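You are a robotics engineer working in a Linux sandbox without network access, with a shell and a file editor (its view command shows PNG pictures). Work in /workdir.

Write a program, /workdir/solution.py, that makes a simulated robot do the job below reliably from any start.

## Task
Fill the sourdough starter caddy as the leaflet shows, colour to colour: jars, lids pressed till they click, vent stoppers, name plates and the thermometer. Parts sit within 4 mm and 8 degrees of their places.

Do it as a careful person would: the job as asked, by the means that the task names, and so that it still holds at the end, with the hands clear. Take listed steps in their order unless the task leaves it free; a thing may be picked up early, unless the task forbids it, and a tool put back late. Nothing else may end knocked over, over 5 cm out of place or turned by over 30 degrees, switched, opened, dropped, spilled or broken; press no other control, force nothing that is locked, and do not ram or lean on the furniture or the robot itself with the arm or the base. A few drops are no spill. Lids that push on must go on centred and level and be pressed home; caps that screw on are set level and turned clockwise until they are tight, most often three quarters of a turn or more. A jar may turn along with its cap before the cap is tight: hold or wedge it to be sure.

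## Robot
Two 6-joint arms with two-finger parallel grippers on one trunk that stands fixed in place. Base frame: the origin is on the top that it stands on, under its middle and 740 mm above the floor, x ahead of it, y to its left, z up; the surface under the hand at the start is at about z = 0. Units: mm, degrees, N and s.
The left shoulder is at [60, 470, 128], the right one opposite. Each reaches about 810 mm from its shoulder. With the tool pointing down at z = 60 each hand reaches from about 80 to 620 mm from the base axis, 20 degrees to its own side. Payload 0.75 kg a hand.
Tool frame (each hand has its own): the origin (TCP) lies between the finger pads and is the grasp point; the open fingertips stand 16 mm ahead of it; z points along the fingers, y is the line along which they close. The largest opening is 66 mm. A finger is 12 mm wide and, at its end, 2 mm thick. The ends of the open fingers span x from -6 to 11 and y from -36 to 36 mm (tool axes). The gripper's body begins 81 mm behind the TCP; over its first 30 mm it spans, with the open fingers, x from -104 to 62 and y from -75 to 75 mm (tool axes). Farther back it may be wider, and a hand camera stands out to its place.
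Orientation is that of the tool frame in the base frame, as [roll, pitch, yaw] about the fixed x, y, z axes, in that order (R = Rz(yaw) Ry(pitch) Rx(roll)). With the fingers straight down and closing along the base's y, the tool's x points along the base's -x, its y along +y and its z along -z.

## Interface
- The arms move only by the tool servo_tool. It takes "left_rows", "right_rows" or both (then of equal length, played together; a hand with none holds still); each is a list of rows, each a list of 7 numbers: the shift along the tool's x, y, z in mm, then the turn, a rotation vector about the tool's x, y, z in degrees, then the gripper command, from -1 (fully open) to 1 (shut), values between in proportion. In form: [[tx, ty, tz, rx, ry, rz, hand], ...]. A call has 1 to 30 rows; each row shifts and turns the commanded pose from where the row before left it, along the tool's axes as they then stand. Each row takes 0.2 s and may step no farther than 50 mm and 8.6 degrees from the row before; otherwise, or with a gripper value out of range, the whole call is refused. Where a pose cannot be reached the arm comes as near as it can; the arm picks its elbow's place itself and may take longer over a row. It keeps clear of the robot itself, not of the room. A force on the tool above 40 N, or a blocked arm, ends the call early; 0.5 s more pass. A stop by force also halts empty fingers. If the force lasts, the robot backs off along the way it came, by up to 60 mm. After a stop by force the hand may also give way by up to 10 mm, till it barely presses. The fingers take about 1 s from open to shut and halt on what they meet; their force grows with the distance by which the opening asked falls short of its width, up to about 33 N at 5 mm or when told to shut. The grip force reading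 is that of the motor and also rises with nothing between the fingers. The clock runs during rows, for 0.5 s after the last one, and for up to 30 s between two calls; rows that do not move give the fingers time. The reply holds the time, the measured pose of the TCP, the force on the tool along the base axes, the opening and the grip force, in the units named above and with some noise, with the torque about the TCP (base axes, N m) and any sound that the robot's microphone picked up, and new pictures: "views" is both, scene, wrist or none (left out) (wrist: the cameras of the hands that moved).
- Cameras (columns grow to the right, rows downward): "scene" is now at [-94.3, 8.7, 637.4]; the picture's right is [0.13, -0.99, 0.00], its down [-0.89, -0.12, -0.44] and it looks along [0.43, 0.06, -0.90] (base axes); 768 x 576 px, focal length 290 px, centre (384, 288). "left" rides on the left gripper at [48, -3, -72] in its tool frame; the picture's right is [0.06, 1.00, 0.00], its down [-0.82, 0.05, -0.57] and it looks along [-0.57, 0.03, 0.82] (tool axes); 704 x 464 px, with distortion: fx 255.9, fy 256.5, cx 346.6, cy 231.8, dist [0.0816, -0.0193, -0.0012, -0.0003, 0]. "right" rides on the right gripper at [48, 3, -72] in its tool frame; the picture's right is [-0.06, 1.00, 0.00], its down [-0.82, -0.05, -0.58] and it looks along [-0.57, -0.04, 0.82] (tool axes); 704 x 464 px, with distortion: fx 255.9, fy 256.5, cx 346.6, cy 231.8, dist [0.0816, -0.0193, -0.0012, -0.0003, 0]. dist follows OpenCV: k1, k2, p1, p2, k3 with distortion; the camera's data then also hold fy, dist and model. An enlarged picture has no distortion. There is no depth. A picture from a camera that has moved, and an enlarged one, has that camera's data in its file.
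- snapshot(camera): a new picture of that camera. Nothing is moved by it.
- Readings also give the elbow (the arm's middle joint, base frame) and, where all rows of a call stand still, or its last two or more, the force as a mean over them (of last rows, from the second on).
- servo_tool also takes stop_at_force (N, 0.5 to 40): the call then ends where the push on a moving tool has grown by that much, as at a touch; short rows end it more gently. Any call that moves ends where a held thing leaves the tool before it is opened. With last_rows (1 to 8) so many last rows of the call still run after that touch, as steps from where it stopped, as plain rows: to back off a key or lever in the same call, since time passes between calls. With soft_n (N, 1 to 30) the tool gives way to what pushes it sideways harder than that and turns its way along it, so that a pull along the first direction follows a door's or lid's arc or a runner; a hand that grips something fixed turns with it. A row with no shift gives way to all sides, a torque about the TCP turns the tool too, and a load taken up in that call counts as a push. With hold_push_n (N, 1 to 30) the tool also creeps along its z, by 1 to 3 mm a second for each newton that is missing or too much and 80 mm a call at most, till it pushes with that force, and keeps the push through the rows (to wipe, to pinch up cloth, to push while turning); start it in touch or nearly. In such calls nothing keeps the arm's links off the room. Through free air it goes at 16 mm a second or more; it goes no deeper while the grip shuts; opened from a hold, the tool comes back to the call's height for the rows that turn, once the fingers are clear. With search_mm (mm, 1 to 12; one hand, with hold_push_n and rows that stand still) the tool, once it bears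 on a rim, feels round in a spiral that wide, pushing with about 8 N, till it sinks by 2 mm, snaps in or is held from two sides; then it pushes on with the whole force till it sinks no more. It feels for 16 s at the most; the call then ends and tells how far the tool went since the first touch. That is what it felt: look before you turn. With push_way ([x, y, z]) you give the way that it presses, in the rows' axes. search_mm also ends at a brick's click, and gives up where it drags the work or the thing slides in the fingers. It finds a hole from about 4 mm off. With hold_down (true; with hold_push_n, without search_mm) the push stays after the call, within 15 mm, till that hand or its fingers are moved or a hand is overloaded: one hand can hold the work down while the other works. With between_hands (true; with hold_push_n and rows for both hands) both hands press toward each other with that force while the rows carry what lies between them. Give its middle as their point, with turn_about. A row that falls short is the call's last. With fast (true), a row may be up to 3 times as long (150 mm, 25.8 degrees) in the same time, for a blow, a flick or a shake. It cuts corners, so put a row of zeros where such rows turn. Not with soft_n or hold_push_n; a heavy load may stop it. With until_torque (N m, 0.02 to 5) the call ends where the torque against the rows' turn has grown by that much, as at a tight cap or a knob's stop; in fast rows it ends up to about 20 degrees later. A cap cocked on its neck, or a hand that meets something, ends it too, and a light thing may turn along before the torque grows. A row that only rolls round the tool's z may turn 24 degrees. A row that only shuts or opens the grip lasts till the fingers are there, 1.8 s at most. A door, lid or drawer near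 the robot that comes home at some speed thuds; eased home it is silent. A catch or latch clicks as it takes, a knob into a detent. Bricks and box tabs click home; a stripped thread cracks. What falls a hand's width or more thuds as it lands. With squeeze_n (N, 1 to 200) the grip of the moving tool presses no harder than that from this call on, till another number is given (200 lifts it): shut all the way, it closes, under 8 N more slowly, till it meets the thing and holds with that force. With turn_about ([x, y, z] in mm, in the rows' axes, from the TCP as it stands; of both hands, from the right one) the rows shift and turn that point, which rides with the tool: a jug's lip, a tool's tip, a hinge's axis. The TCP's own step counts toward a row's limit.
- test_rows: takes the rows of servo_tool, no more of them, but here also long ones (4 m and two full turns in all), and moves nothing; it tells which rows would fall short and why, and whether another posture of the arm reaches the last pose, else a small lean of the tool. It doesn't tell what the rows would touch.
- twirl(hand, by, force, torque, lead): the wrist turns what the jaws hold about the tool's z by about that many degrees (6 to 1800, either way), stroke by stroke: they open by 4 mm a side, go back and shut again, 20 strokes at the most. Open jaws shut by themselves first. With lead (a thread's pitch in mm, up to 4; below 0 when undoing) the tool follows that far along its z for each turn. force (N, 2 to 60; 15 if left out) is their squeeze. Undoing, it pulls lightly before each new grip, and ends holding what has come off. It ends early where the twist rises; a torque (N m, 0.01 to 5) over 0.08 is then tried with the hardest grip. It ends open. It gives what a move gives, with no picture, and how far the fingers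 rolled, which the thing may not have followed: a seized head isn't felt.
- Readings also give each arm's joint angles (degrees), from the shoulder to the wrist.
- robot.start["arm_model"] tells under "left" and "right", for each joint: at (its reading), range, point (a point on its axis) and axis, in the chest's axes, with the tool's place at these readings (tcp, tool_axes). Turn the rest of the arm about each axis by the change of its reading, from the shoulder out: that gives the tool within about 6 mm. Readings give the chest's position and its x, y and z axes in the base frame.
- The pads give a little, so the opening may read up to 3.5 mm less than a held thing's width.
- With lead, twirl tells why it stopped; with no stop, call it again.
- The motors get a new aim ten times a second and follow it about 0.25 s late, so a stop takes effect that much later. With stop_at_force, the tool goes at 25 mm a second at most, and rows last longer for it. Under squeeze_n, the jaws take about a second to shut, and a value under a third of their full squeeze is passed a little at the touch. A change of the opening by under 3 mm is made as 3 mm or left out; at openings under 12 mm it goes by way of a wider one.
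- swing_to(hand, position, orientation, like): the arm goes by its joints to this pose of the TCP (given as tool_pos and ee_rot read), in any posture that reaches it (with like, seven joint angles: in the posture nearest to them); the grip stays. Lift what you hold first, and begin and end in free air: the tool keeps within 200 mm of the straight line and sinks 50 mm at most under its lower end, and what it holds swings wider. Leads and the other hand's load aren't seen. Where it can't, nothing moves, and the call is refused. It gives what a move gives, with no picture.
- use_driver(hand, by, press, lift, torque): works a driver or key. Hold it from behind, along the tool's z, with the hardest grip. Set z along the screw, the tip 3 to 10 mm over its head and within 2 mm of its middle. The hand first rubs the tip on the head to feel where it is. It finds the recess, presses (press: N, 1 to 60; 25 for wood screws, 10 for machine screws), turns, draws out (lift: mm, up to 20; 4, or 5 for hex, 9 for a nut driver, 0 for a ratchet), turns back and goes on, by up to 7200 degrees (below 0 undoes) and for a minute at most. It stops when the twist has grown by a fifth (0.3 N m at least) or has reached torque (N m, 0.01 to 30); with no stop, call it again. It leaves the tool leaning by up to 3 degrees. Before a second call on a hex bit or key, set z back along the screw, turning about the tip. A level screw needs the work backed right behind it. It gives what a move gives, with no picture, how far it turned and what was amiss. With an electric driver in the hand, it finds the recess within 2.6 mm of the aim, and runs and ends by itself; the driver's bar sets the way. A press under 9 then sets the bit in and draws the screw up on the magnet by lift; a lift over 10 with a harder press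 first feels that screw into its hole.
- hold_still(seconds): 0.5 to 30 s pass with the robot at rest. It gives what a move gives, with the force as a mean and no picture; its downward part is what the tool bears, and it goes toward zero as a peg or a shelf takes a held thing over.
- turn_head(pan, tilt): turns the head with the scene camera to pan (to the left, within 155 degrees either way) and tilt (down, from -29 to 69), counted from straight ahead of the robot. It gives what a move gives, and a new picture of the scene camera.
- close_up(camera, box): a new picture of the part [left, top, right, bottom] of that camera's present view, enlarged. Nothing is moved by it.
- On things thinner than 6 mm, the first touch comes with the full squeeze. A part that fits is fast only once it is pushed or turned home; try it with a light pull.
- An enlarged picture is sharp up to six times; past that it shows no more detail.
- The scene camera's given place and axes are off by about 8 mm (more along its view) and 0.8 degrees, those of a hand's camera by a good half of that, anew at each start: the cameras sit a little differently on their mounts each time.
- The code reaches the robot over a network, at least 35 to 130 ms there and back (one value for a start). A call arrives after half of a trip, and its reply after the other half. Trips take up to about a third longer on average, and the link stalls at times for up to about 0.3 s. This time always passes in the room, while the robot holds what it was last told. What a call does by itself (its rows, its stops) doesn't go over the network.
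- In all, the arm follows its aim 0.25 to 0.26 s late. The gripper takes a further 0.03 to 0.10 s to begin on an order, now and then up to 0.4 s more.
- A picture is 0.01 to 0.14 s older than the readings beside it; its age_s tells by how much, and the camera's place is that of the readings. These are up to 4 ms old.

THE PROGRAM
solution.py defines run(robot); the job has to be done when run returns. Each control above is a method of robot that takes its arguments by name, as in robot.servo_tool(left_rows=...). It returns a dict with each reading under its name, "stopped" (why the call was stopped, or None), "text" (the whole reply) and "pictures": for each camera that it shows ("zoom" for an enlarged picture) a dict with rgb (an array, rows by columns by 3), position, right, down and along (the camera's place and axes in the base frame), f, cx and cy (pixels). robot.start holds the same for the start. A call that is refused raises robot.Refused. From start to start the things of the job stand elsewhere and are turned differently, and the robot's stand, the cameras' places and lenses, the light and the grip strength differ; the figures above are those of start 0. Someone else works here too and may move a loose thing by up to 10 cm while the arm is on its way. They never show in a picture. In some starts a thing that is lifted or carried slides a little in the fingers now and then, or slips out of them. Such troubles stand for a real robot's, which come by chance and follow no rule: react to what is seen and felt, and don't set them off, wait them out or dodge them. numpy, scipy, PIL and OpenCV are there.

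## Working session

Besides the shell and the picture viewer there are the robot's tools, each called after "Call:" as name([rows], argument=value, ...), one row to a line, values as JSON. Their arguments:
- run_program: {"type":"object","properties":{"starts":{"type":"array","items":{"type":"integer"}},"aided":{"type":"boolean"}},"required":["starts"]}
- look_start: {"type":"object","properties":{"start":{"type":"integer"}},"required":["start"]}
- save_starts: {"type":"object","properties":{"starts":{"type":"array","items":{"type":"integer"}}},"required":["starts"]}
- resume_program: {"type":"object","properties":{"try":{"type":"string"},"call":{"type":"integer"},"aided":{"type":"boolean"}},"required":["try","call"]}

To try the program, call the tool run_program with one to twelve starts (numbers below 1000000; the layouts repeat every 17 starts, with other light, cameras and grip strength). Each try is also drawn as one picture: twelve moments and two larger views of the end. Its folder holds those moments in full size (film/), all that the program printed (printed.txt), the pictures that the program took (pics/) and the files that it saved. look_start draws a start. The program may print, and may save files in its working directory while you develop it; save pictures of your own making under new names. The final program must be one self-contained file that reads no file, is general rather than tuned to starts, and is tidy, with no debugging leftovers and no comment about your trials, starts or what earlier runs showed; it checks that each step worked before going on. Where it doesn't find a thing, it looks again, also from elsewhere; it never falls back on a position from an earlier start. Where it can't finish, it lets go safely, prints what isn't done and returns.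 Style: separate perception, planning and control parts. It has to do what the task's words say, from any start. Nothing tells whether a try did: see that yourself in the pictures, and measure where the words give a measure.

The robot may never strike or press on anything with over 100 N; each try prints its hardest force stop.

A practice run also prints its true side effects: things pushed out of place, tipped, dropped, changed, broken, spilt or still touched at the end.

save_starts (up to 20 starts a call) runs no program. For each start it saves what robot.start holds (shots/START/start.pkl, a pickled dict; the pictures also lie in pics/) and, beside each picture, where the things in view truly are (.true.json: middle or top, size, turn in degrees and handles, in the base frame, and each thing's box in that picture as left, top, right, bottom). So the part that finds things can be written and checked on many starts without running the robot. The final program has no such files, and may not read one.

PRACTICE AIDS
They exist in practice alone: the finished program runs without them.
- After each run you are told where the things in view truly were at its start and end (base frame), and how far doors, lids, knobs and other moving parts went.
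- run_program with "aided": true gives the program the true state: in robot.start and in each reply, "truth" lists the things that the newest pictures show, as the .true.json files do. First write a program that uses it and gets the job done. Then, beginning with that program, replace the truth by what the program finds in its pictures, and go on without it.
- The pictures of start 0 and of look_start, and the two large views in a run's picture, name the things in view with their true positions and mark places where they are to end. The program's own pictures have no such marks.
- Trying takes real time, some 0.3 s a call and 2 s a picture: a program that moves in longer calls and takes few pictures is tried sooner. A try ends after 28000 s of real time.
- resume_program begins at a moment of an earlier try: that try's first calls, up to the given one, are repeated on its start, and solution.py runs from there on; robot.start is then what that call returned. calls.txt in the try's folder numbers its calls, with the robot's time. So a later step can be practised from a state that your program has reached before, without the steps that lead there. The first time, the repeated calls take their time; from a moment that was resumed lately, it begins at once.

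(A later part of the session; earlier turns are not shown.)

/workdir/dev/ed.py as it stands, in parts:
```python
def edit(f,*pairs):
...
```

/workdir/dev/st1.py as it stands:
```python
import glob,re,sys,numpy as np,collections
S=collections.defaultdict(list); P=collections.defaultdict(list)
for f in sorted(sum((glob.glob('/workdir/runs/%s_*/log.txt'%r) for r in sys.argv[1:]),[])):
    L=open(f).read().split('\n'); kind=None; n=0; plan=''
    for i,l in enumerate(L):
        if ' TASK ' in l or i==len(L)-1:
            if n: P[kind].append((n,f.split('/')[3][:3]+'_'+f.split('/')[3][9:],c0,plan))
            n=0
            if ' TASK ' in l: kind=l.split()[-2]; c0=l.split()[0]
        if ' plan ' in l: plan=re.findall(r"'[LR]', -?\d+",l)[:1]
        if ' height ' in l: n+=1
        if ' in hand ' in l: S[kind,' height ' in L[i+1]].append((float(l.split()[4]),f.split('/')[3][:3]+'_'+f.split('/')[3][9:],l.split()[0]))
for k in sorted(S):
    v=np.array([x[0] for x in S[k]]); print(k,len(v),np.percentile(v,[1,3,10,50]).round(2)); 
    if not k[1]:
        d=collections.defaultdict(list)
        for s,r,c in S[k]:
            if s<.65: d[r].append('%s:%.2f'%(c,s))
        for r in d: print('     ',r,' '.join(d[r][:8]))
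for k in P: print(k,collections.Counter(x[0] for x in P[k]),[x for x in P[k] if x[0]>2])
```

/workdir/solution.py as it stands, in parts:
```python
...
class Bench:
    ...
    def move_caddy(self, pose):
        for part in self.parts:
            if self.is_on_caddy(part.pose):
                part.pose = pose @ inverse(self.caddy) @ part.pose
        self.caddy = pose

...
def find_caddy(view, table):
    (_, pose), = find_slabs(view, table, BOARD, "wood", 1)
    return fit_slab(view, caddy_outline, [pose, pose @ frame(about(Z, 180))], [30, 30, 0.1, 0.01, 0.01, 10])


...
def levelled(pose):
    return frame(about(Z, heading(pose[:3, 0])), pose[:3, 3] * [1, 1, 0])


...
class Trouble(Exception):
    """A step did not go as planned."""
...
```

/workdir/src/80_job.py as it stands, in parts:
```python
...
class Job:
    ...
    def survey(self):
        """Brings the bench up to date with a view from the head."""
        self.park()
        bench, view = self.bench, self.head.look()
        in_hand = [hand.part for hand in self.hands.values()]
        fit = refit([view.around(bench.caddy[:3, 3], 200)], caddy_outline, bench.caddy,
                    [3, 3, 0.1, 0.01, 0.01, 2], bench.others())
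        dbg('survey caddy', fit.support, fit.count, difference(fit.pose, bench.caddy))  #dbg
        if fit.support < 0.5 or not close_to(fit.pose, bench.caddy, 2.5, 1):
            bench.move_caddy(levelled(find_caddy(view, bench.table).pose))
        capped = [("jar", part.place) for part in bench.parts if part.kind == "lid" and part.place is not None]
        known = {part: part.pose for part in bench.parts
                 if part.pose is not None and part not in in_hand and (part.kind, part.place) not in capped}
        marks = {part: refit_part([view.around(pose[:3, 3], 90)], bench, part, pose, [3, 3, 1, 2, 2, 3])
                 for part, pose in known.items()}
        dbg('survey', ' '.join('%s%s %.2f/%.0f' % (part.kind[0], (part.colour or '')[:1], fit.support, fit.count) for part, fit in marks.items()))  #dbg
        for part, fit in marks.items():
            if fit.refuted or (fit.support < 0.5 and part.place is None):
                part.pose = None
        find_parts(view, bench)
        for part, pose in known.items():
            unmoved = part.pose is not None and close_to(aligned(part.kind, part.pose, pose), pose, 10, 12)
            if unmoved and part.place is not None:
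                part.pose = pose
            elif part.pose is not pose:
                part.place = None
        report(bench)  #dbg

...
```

```bash
cd /workdir/dev; cat > _e.py <<'E'
from ed import edit
edit('80_job.py',('''            bench.move_caddy(levelled(find_caddy(view, bench.table).pose))
''','''            fit = find_caddy(view, bench.table)
            if fit.support < 0.42:
                raise Trouble("the caddy cannot be made out")
            bench.move_caddy(levelled(fit.pose))
'''))
E
python3 _e.py; ../build.sh final; cd ..; python3 - <<'E'
import ast,re,builtins
s=open('solution.py').read(); t=ast.parse(s)
print(len(s.splitlines()),'lines; long:',[i+1 for i,l in enumerate(s.splitlines()) if len(l)>120])
print('dbg-ish:',re.findall(r'.*\b(?:dbg|Spy|anchor\(|report\(|show\(|log\b|open\(|pickle|truth|practise|skip\().*',s))
defs=set()
for n in ast.walk(t):
    if isinstance(n,(ast.FunctionDef,ast.ClassDef)): defs.add(n.name)
    elif isinstance(n,ast.Name) and isinstance(n.ctx,ast.Store): defs.add(n.id)
    elif isinstance(n,ast.arg): defs.add(n.arg)
    elif isinstance(n,ast.alias): defs.add((n.asname or n.name).split('.')[0])
    elif isinstance(n,ast.ExceptHandler) and n.name: defs.add(n.name)
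used={n.id for n in ast.walk(t) if isinstance(n,ast.Name) and isinstance(n.ctx,ast.Load)}
attrs={n.attr for n in ast.walk(t) if isinstance(n,ast.Attribute) and isinstance(n.ctx,ast.Load)}
print('undefined',used-defs-set(dir(builtins))); print('unused',defs-used-attrs)
import importlib.util as u; sp=u.spec_from_file_location('s','solution.py'); m=u.module_from_spec(sp); import sys; sys.modules['s']=m; sp.loader.exec_module(m); print('import ok')
E
head -20 solution.py; cat src/40_plan.py | grep -v '#dbg'; python3 dev/st1.py 029 2>&1 | tail -30
```

```text
2457 lines; long: []
dbg-ish: ['    red, green, blue = np.moveaxis(np.log(rgb.astype(np.float32) + 8), -1, 0)']
undefined set()
unused {'__init__', '_', '__str__', 'run'}
import ok
"""Fills the sourdough starter caddy: jars, lids, vent stoppers, name plates, thermometer.

The file has five parts: models (geometry, the robot, the things of the job), perception,
planning, control, and the job itself.  Units are mm, degrees and N.  A pose is a 4 x 4 matrix.
"""
import contextlib
import functools
import itertools
from dataclasses import dataclass, field, replace

import cv2
import numpy as np
from scipy.optimize import least_squares
from scipy.spatial.transform import Rotation

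cv2.setNumThreads(1)

# ======================================================================================
# Models: geometry
# ======================================================================================

# ======================================================================================
# Planning: grips, places to regrip, and ways through the air
# ======================================================================================

@dataclass
class Handling:
    """How a kind of part is held and put in its place."""
    width: float        # between the fingers
    height: float       # of the grip on the part's axis
    depth: float        # of that point behind the fingers' ends
    hover: float        # from where the hand comes straight down on it, or with it
    travel: float       # from the rim of its place down to its seat
    slack: float        # the height over its seat up to which it counts as in
    touch: float        # the force by which it is known to have come to rest
    lean_cost: float    # of putting it in with a hand that leans by 30 degrees


HANDLING = {
    "jar": Handling(52, 12, 13, 70, 16.5, 7, 12, 2.0),
    "lid": Handling(55, -2, 4.5, 50, 11, 6.5, 8, 4.0),
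    "stopper": Handling(18, 6.5, 5.5, 50, 11, 4, 8, 1.5),
    "plate": Handling(52, 7, 9, 55, 9.5, 4, 7, 0.7),
    "thermometer": Handling(34, 53, 9, 65, 40, 20, 6, 0.1),
}
# How a part can be set down on the way: its tilt, the number of headings, the cost of the risk.
LAYOVERS = {
    "jar": [(0, 1, 0), (90, 8, 2)],
    "lid": [(0, 1, 0), (90, 4, 8)],
    "stopper": [(0, 1, 2), (90, 8, 3)],
    "plate": [(0, 18, 5), (-90, 8, 2)],
    "thermometer": [(82, 8, 1)],
}
PARKED = {side: backward(side, frame(about(Y, 180), shoulder * [0, 0.915, 0] + [300, 0, 320]))
          for side, shoulder in SHOULDER.items()}
LOWEST_JOINTS = np.array([-170, -95, 30, -140, 15, -166])
HIGHEST_JOINTS = np.array([170, 66, 170, 140, 119, 166])
GRIP_ANGLES = sorted({way * angle for way in (1, -1) for angle in (*range(0, 81, 8), 90, 105, 120, 135)})
END_ON = 30         # the grip angle at which the hand's camera looks along the part's axis
MARGIN = 4.0        # that the fingers keep from the boards' edges, where they can
REGRIP_COST = 6.0
WORK_MIDDLE = np.array([300, 0])


@dataclass
class Move:
    """One hand takes a part at a tool pose, to set it down at a pose of the part or to drag it there."""
    side: str
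    take: np.ndarray
    target: np.ndarray
    opening: float      # shut fingers drag


def openings(kind, margin=MARGIN):
    """How wide the fingers are to take a part, and to leave it."""
    return min(HANDLING[kind].width + 6 + 2.5 * margin, FULL_OPENING), HANDLING[kind].width + 8


@functools.cache
def grips(kind):
    """Tool poses in the part's frame; those in one row hold the part alike."""
    headings = np.arange(90, 450, 180 if kind == "plate" else 15)
    rotations = about(Z, headings) @ about(Y, np.array(GRIP_ANGLES)[:, None] + 180)
    poses = frame(rotations, HANDLING[kind].height * Z) @ shift(HANDLING[kind].depth * Z - FINGERTIP)
    return poses.reshape(-1, 1, 4, 4) if kind == "plate" else poses


def centred(kind, held):
    """A part's pose in the tool frame, once the shutting fingers have lined it up."""
    if kind == "plate":
        rotation = turn_between(held[:3, 0], np.sign(held[1, 0]) * Y)
    else:
        rotation = turn_between(held[:3, 2], held[:3, 2] * [1, 0, 1])
    gripped = HANDLING[kind].height * Z
    return frame(rotation @ held[:3, :3], placed(held, gripped) * [1, 0, 1]) @ shift(-gripped)


def blindness(kind, held):
    """The cost of seating a part so held that the camera cannot tell where its lower end is."""
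    angle = np.degrees(np.arctan2(held[..., 0, 2], -held[..., 2, 2]))
    if kind == "thermometer":
        return np.where((angle > 47) & (angle < 100), ((angle - 82) / 10) ** 2, np.inf)
    return {"stopper": 3, "plate": 9}.get(kind, 0) * ramp(np.abs(angle - END_ON), 15, 3)


def lifted(tool, height):
    """A tool pose raised without closing in on what is between its fingers."""
    across = tool[..., :3, 1]
    return shift(height * unit(Z - across * across[..., 2:])) @ tool


def is_strained(model, tool):
    """Whether a pose takes the joints well beyond the range that is planned with."""
    joints = model.joints(tool)
    return (np.abs(joints - joints.clip(LOWEST_JOINTS, HIGHEST_JOINTS)) > [4, 3.5, 6, 10, 5, 7]).any()


def posture_cost(model, tools, hover):
    """Infinite where the arm cannot get to the poses and above them, high near its limits."""
    joints = model.joints(np.array([tools, lifted(tools, hover)]))
    room = np.minimum(joints - LOWEST_JOINTS, HIGHEST_JOINTS - joints).min(0)
    cost = (ramp(room, [10, 8, 25, 60, 15, 40], np.zeros(6)) ** 2 * [1, 1, 4, 2, 2, 0.5]).sum(-1)
    cost += (tools[..., 2, 1] / 0.25) ** 2 + 0.2 * (joints[0, ..., 5] / 180) ** 2
    past_mast = MAST.distance(np.linspace(*forward(model.side, joints[0])[1:], 8)).min(0) > 60
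    return np.where((room > 0).all(-1) & (np.abs(tools[..., 2, 1]) < 0.6) & past_mast, cost, np.inf)


class Planner:
    """Plans for one part, or for an empty hand, among everything else on the bench."""

    def __init__(self, bench, models, part=None, margin=MARGIN):
        self.bench, self.models, self.part, self.margin = bench, models, part, margin
        self.ground = [replace(bench.table, a=2000, b=2000)] + bench.walls()
        self.ground += [replace(slab, a=slab.a + margin, b=slab.b + margin) for slab in bench.slabs()]
        self.things = bench.others(part) + bench.fittings() + ROBOT_BASE + [LEAFLET.at(bench.leaflet)]

    def crowding_cost(self, tools, opening):
        """Infinite where the hand would touch something on its way down, high where it is close."""
        balls = hand_balls(opening)
        points = placed(np.array([lifted(tools, height) for height in (0, 20, 50)]), balls[:, :3])
        to_things = (gaps(self.things, points, 60) - balls[:, 3]).min((0, 2))
        to_ground = gaps(self.ground, points[0], 60) - balls[:, 3]
        gap = np.minimum(to_things, to_ground[:, balls[:, 2] < -25].min(1) - 3)
        overhang = (self.bench.table.distance(points[0] * [1, 1, 0] - 15 * Z) + balls[:, 3]).max(1)
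        intrusion = (balls[:, 3] - gaps(KEEP_OUT, points, 60)).max((0, 2))
        cost = 5 * ramp(gap, 13, 0) ** 2 + ((overhang - 30).clip(0) / 25) ** 2 + ((intrusion + 13).clip(0) / 5) ** 2
        return np.where((gap > 0.5) & (to_ground.min(1) > 0.5), cost, np.inf)

    def free_spots(self):
        """Level spots with room around them, spread over the table."""
        spots = grid(range(100, 561, 20), range(-460, 461, 20), [0])
        floors = self.bench.floor(spots[:, None] + np.r_[spokes(12) * 25, spokes(16) * 45])
        spots[:, 2] = floors.max(1)
        usable = (np.ptp(floors, axis=1) == 0) & (spots[:, 2] < BOARD.high)
        room = gaps(self.things + KEEP_OUT, spots + 12 * Z, 110) * usable
        chosen = []
        for spot in spots[np.argsort(np.abs(spots[:, 1]) / 20 - room)][:(room > 55).sum()]:
            if all(length(spot - other) > 45 + abs(spot[1]) / 4 for other in chosen):
                chosen.append(spot)
        return chosen

    def layovers(self):
        """Poses in which the part can be set down to be taken anew, each with a cost of its own."""
        kind = self.part.kind
        for slot in self.bench.slots() if kind == "plate" else []:
            if gaps(self.bench.others(), slot[None, :3, 3]) > 10:
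                yield from ((slot @ frame(about(Z, way)), 2) for way in (0, 180))
        for spot in self.free_spots():
            for tilt, count, cost in LAYOVERS[kind]:
                for rotation in orientations(tilt, count):
                    pose = frame(rotation, spot - (surface(kind) @ rotation[2]).min() * Z)
                    points = placed(pose, surface(kind))
                    if gaps(self.things, points).min() > 25 and np.ptp(self.bench.floor(points)) == 0:
                        yield pose, cost + length(spot - self.part.pose[:3, 3]) / 1000

    def stances(self, tools, lean_cost=1.0):
        """For each hand, the cost of tool poses, things around aside."""
        leaning = lean_cost * (angle_between(tools[..., :3, 2], -Z) / 30) ** 2
        leaning += 3 * ramp(tools[..., 2, 0], -0.3, -0.8)      # the camera would look past the work
        hover = HANDLING[self.part.kind].hover
        return np.array([posture_cost(model, tools, hover) + leaning + self.wariness(side, tools)
                         for side, model in self.models.items()])

    def add_crowding(self, costs, tools, opening):
        possible = np.isfinite(costs).any(0)
        if possible.any():
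            costs[:, possible] += self.crowding_cost(tools[possible], opening)

    def wariness(self, side, tools):
        """A cost on tool poses like those with which a hand has failed, that grows fast if it fails again."""
        weights = np.c_[np.full((3, 3), 40), [1, 1, 0.5]]
        return 1.5 * sum(ramp(np.abs((tools - tool)[..., :3, :] * weights).max((-1, -2)), 32, 4)
                         for failed, tool in self.bench.setbacks if failed == side) ** 2

    def off_ground(self, tools):
        """Tool poses raised till the fingers' ends clear the ground, and the cost of the shallower grip."""
        handling = HANDLING[self.part.kind]
        ends = placed(tools, hand_balls(handling.width + 8)[:12, :3])
        rise = (self.bench.floor(ends) + 0.7 - ends[..., 2]).max(-1).clip(0)
        return shift(rise[..., None] * Z) @ tools, np.where(rise < handling.depth + 1, 1.5 * np.sqrt(rise), np.inf)

    def way_to_put(self, held, target):
        """For a part in the hand: the target, or failing that a layover, and the tool pose there."""
        kind = self.part.kind
        spun = frame(about(Z, np.arange(0, 360, 360 if kind == "plate" else 10))) @ inverse(held)

        def best_at(pose, extra):
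            costs = self.stances(pose @ spun)
            self.add_crowding(costs, self.off_ground(pose @ spun)[0], openings(kind)[1] - 2)
            return costs.min() + extra, pose, pose @ spun[costs.argmin()]

        best = (np.inf,)
        if target is not None:
            best = best_at(target, blindness(kind, held) if self.bench.is_on_caddy(target) else 0)
        if np.isinf(best[0]):
            best = min(itertools.starmap(best_at, self.layovers()), key=lambda option: option[0], default=best)
        return best[1:] if np.isfinite(best[0]) else None

    def spare_stance(self):
        """A tool pose with the fingertips just over a free spot."""
        spots = shift(np.array(self.free_spots()) + 24 * Z)
        tools = (spots[:, None] @ frame(orientations(180, 8))).reshape(-1, 4, 4)
        return tools[(self.stances(tools)[0] + self.crowding_cost(tools, FULL_OPENING)).argmin()]

    def next_move(self, seat):
        """The first move of the cheapest way to the seat."""
        kind = self.part.kind
        poses, extras = [self.part.pose, seat], [np.inf, 0]
        takes, shallow = self.off_ground(self.part.pose @ grips(kind))
        tools = [takes, seat @ grips(kind)]
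        costs = [self.stances(takes) + shallow,
                 self.stances(tools[1], HANDLING[kind].lean_cost) + blindness(kind, inverse(grips(kind)))]
        for stop, opening in enumerate(openings(kind, self.margin)):
            self.add_crowding(costs[stop], tools[stop], opening)
        checked, way = {0, 1}, self.cheapest_way(costs, extras)
        if way[0] > 2 * REGRIP_COST:
            for pose, extra in self.layovers():
                raised, shallow = self.off_ground(pose @ grips(kind))
                poses.append(pose)
                extras.append(extra)
                tools.append(raised)
                costs.append(self.stances(raised) + shallow)
            way = self.cheapest_way(costs, extras)
        while unchecked := {stop for stop, _ in way[1]} - checked:
            for stop in unchecked:
                self.add_crowding(costs[stop], tools[stop], openings(kind)[0])
            checked |= unchecked
            way = self.cheapest_way(costs, extras)
        if not way[1]:
            return None
        stop, hold = way[1][0]
        take = takes[hold[1], costs[0][hold].argmin()]
        return Move(list(self.models)[hold[0]], take, poses[stop], openings(kind, self.margin)[0])

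    def drag_move(self):
        """For a part that no grip fits: a move that draws it into the open under the shut fingers."""
        kind, pose = self.part.kind, self.part.pose
        points = placed(pose, surface(kind))
        top = [*placed(pose, HANDLING[kind].height * Z)[:2], points[:, 2].max()]
        bearings, leans = grid(range(0, 360, 30), (0, -25, 25, 45)).T
        tools = frame(about(Z, bearings) @ about(Y, 180 + leans), top) @ shift(-FINGERTIP)
        costs = self.stances(tools)
        self.add_crowding(costs, shift(4 * Z) @ tools, 0)
        walls = self.things + [slab for slab in self.ground if slab.high > points[:, 2].min() + 4]

        def room(way):
            inward = length(pose[:2, 3] - WORK_MIDDLE) - length(pose[:2, 3] + way[:2] - WORK_MIDDLE)
            return sum(gaps(walls, points + share * way, 40).min() for share in (0.3, 0.6, 1)) + 0.2 * inward

        side, tool = np.unravel_index(costs.argmin(), costs.shape)
        move = Move(list(self.models)[side], tools[tool], shift(max(30 * spokes(16), key=room)) @ pose, 0)
        return move if np.isfinite(costs.min()) else None

    @staticmethod
    def cheapest_way(costs, extras):
        """The cost and the (stop, (hand, grip)) legs of the best way from stop 0 to stop 1."""
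        holding = np.array([cost.min(-1).ravel() for cost in costs])
        remaining = np.where(np.arange(len(costs)) == 1, 0, np.inf)
        for _ in range(4):
            putting = holding + (remaining + extras)[:, None]
            taking = holding + putting.min(0)
            remaining = np.minimum(remaining, REGRIP_COST + taking.min(1))
        stop, legs = 0, []
        while stop != 1 and np.isfinite(remaining[0]):
            hold = taking[stop].argmin()
            stop = int(putting[:, hold].argmin())
            legs.append((stop, np.unravel_index(hold, costs[0].shape[:2])))
        return remaining[0], legs

    def clearances(self, side, joints, opening, load=None):
        """How near the arm and its load (points in the tool frame) come to anything."""
        balls = hand_balls(opening)
        if load is not None:
            balls = np.r_[balls, np.c_[load, np.zeros(len(load))]]
        _, wrist, elbow = forward(side, joints)
        forearm = np.linspace(wrist, elbow, 6, axis=1)
        points = np.concatenate([placed(self.models[side].tool(joints), balls[:, :3]), forearm], 1)
        return (gaps(self.things + self.ground + KEEP_OUT, points) - np.r_[balls[:, 3], [45] * 6]).min(1)

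    def raised(self, side, joints, height):
        """The joints with the tool at a height, drawn in as far as the arm's reach demands."""
        model = self.models[side]
        tool = model.tool(joints)
        tool[2, 3] = max(height, tool[2, 3])
        while (joints := model.joints(tool))[2] < LOWEST_JOINTS[2]:
            tool[:3, 3] -= 4 * about(Z, joints[0])[:, 0]
        return joints.clip(LOWEST_JOINTS, HIGHEST_JOINTS)

    def route(self, side, start, goal, opening, load=None):
        """Joint waypoints of a low way that keeps its distance from everything, if there is one."""
        heights = self.models[side].tool(np.array([start, goal]))[:, 2, 3]
        best = (-10, None)
        for detour, rise in itertools.product(range(4), (-np.inf, 0, 30, 60, 100, 140, 190)):
            up, down = ([end] + [np.r_[self.raised(side, end, low + share * (heights.max() + rise - low))[:5], end[5]]
                                 for share in (0.5, 1)] for end, low in zip((start, goal), heights))
            tucked = [np.r_[end[0], PARKED[side][1:5], end[5]] for end in (start, goal)]
            across = ([], [np.r_[down[-1][0], up[-1][1:]]], [np.r_[up[-1][0], down[-1][1:]]], tucked)[detour]
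            waypoints = np.array(up + across + down[::-1])
            path = np.vstack([np.linspace(a, b, int(np.abs((b - a) / [2, 2, 3, 4, 4, 10]).max()) + 2)
                              for a, b in zip(waypoints, waypoints[1:])])
            free = self.clearances(side, path, opening, load)
            gone = np.r_[0, np.cumsum(length(np.diff(forward(side, path)[0][:, :3, 3], axis=0)))]
            needed = np.minimum(np.minimum(free[0] + gone / 6, free[-1] + (gone[-1] - gone) / 6) - 3, 22)
            best = max(best, ((free - needed).min(), waypoints[1:]), key=lambda option: option[0])
            if best[0] >= 0:
                break
        return best[1]


      029_183 116:0.58 147:0.54 149:0.51 152:0.60
      029_186 192:0.64
      029_189 163:0.50 165:0.58 168:0.54
      029_192 240:0.59 243:0.58
      029_193 129:0.59 132:0.56 159:0.61 161:0.59 164:0.51 204:0.42 206:0.44 209:0.47
      029_194 122:0.60 124:0.62 181:0.61 184:0.62
      029_196 94:0.48 97:0.47 100:0.52
      029_199 158:0.64
      029_201 189:0.48
      029_217 123:0.60
('jar', True) 50 [0.56 0.58 0.62 0.74]
('lid', False) 154 [0.62 0.64 0.71 0.85]
      029_189 284:0.61 287:0.63
      029_192 456:0.64 459:0.64
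      029_194 226:0.62
      029_196 228:0.57
      029_197 370:0.64
('lid', True) 54 [0.65 0.68 0.73 0.88]
('plate', False) 180 [0.65 0.72 0.78 0.93]
      029_192 659:0.60 662:0.47
('plate', True) 56 [0.57 0.7  0.86 0.95]
('stopper', False) 152 [0.77 0.79 0.86 0.95]
('stopper', True) 48 [0.78 0.8  0.91 0.96]
('thermometer', False) 50 [0.94 0.96 0.98 1.  ]
('thermometer', True) 20 [0.74 0.76 0.81 0.88]
jar Counter({1: 46, 2: 2}) []
lid Counter({1: 43, 2: 4, 3: 1}) [(3, '029_189', '349', ["'R', -16"])]
stopper Counter({1: 48}) []
plate Counter({1: 43, 2: 5, 3: 1}) [(3, '029_199', '603', ["'L', 0"])]
thermometer Counter({1: 6, 2: 5, 4: 1}) [(4, '029_183', '759', ["'R', 80"])]
```

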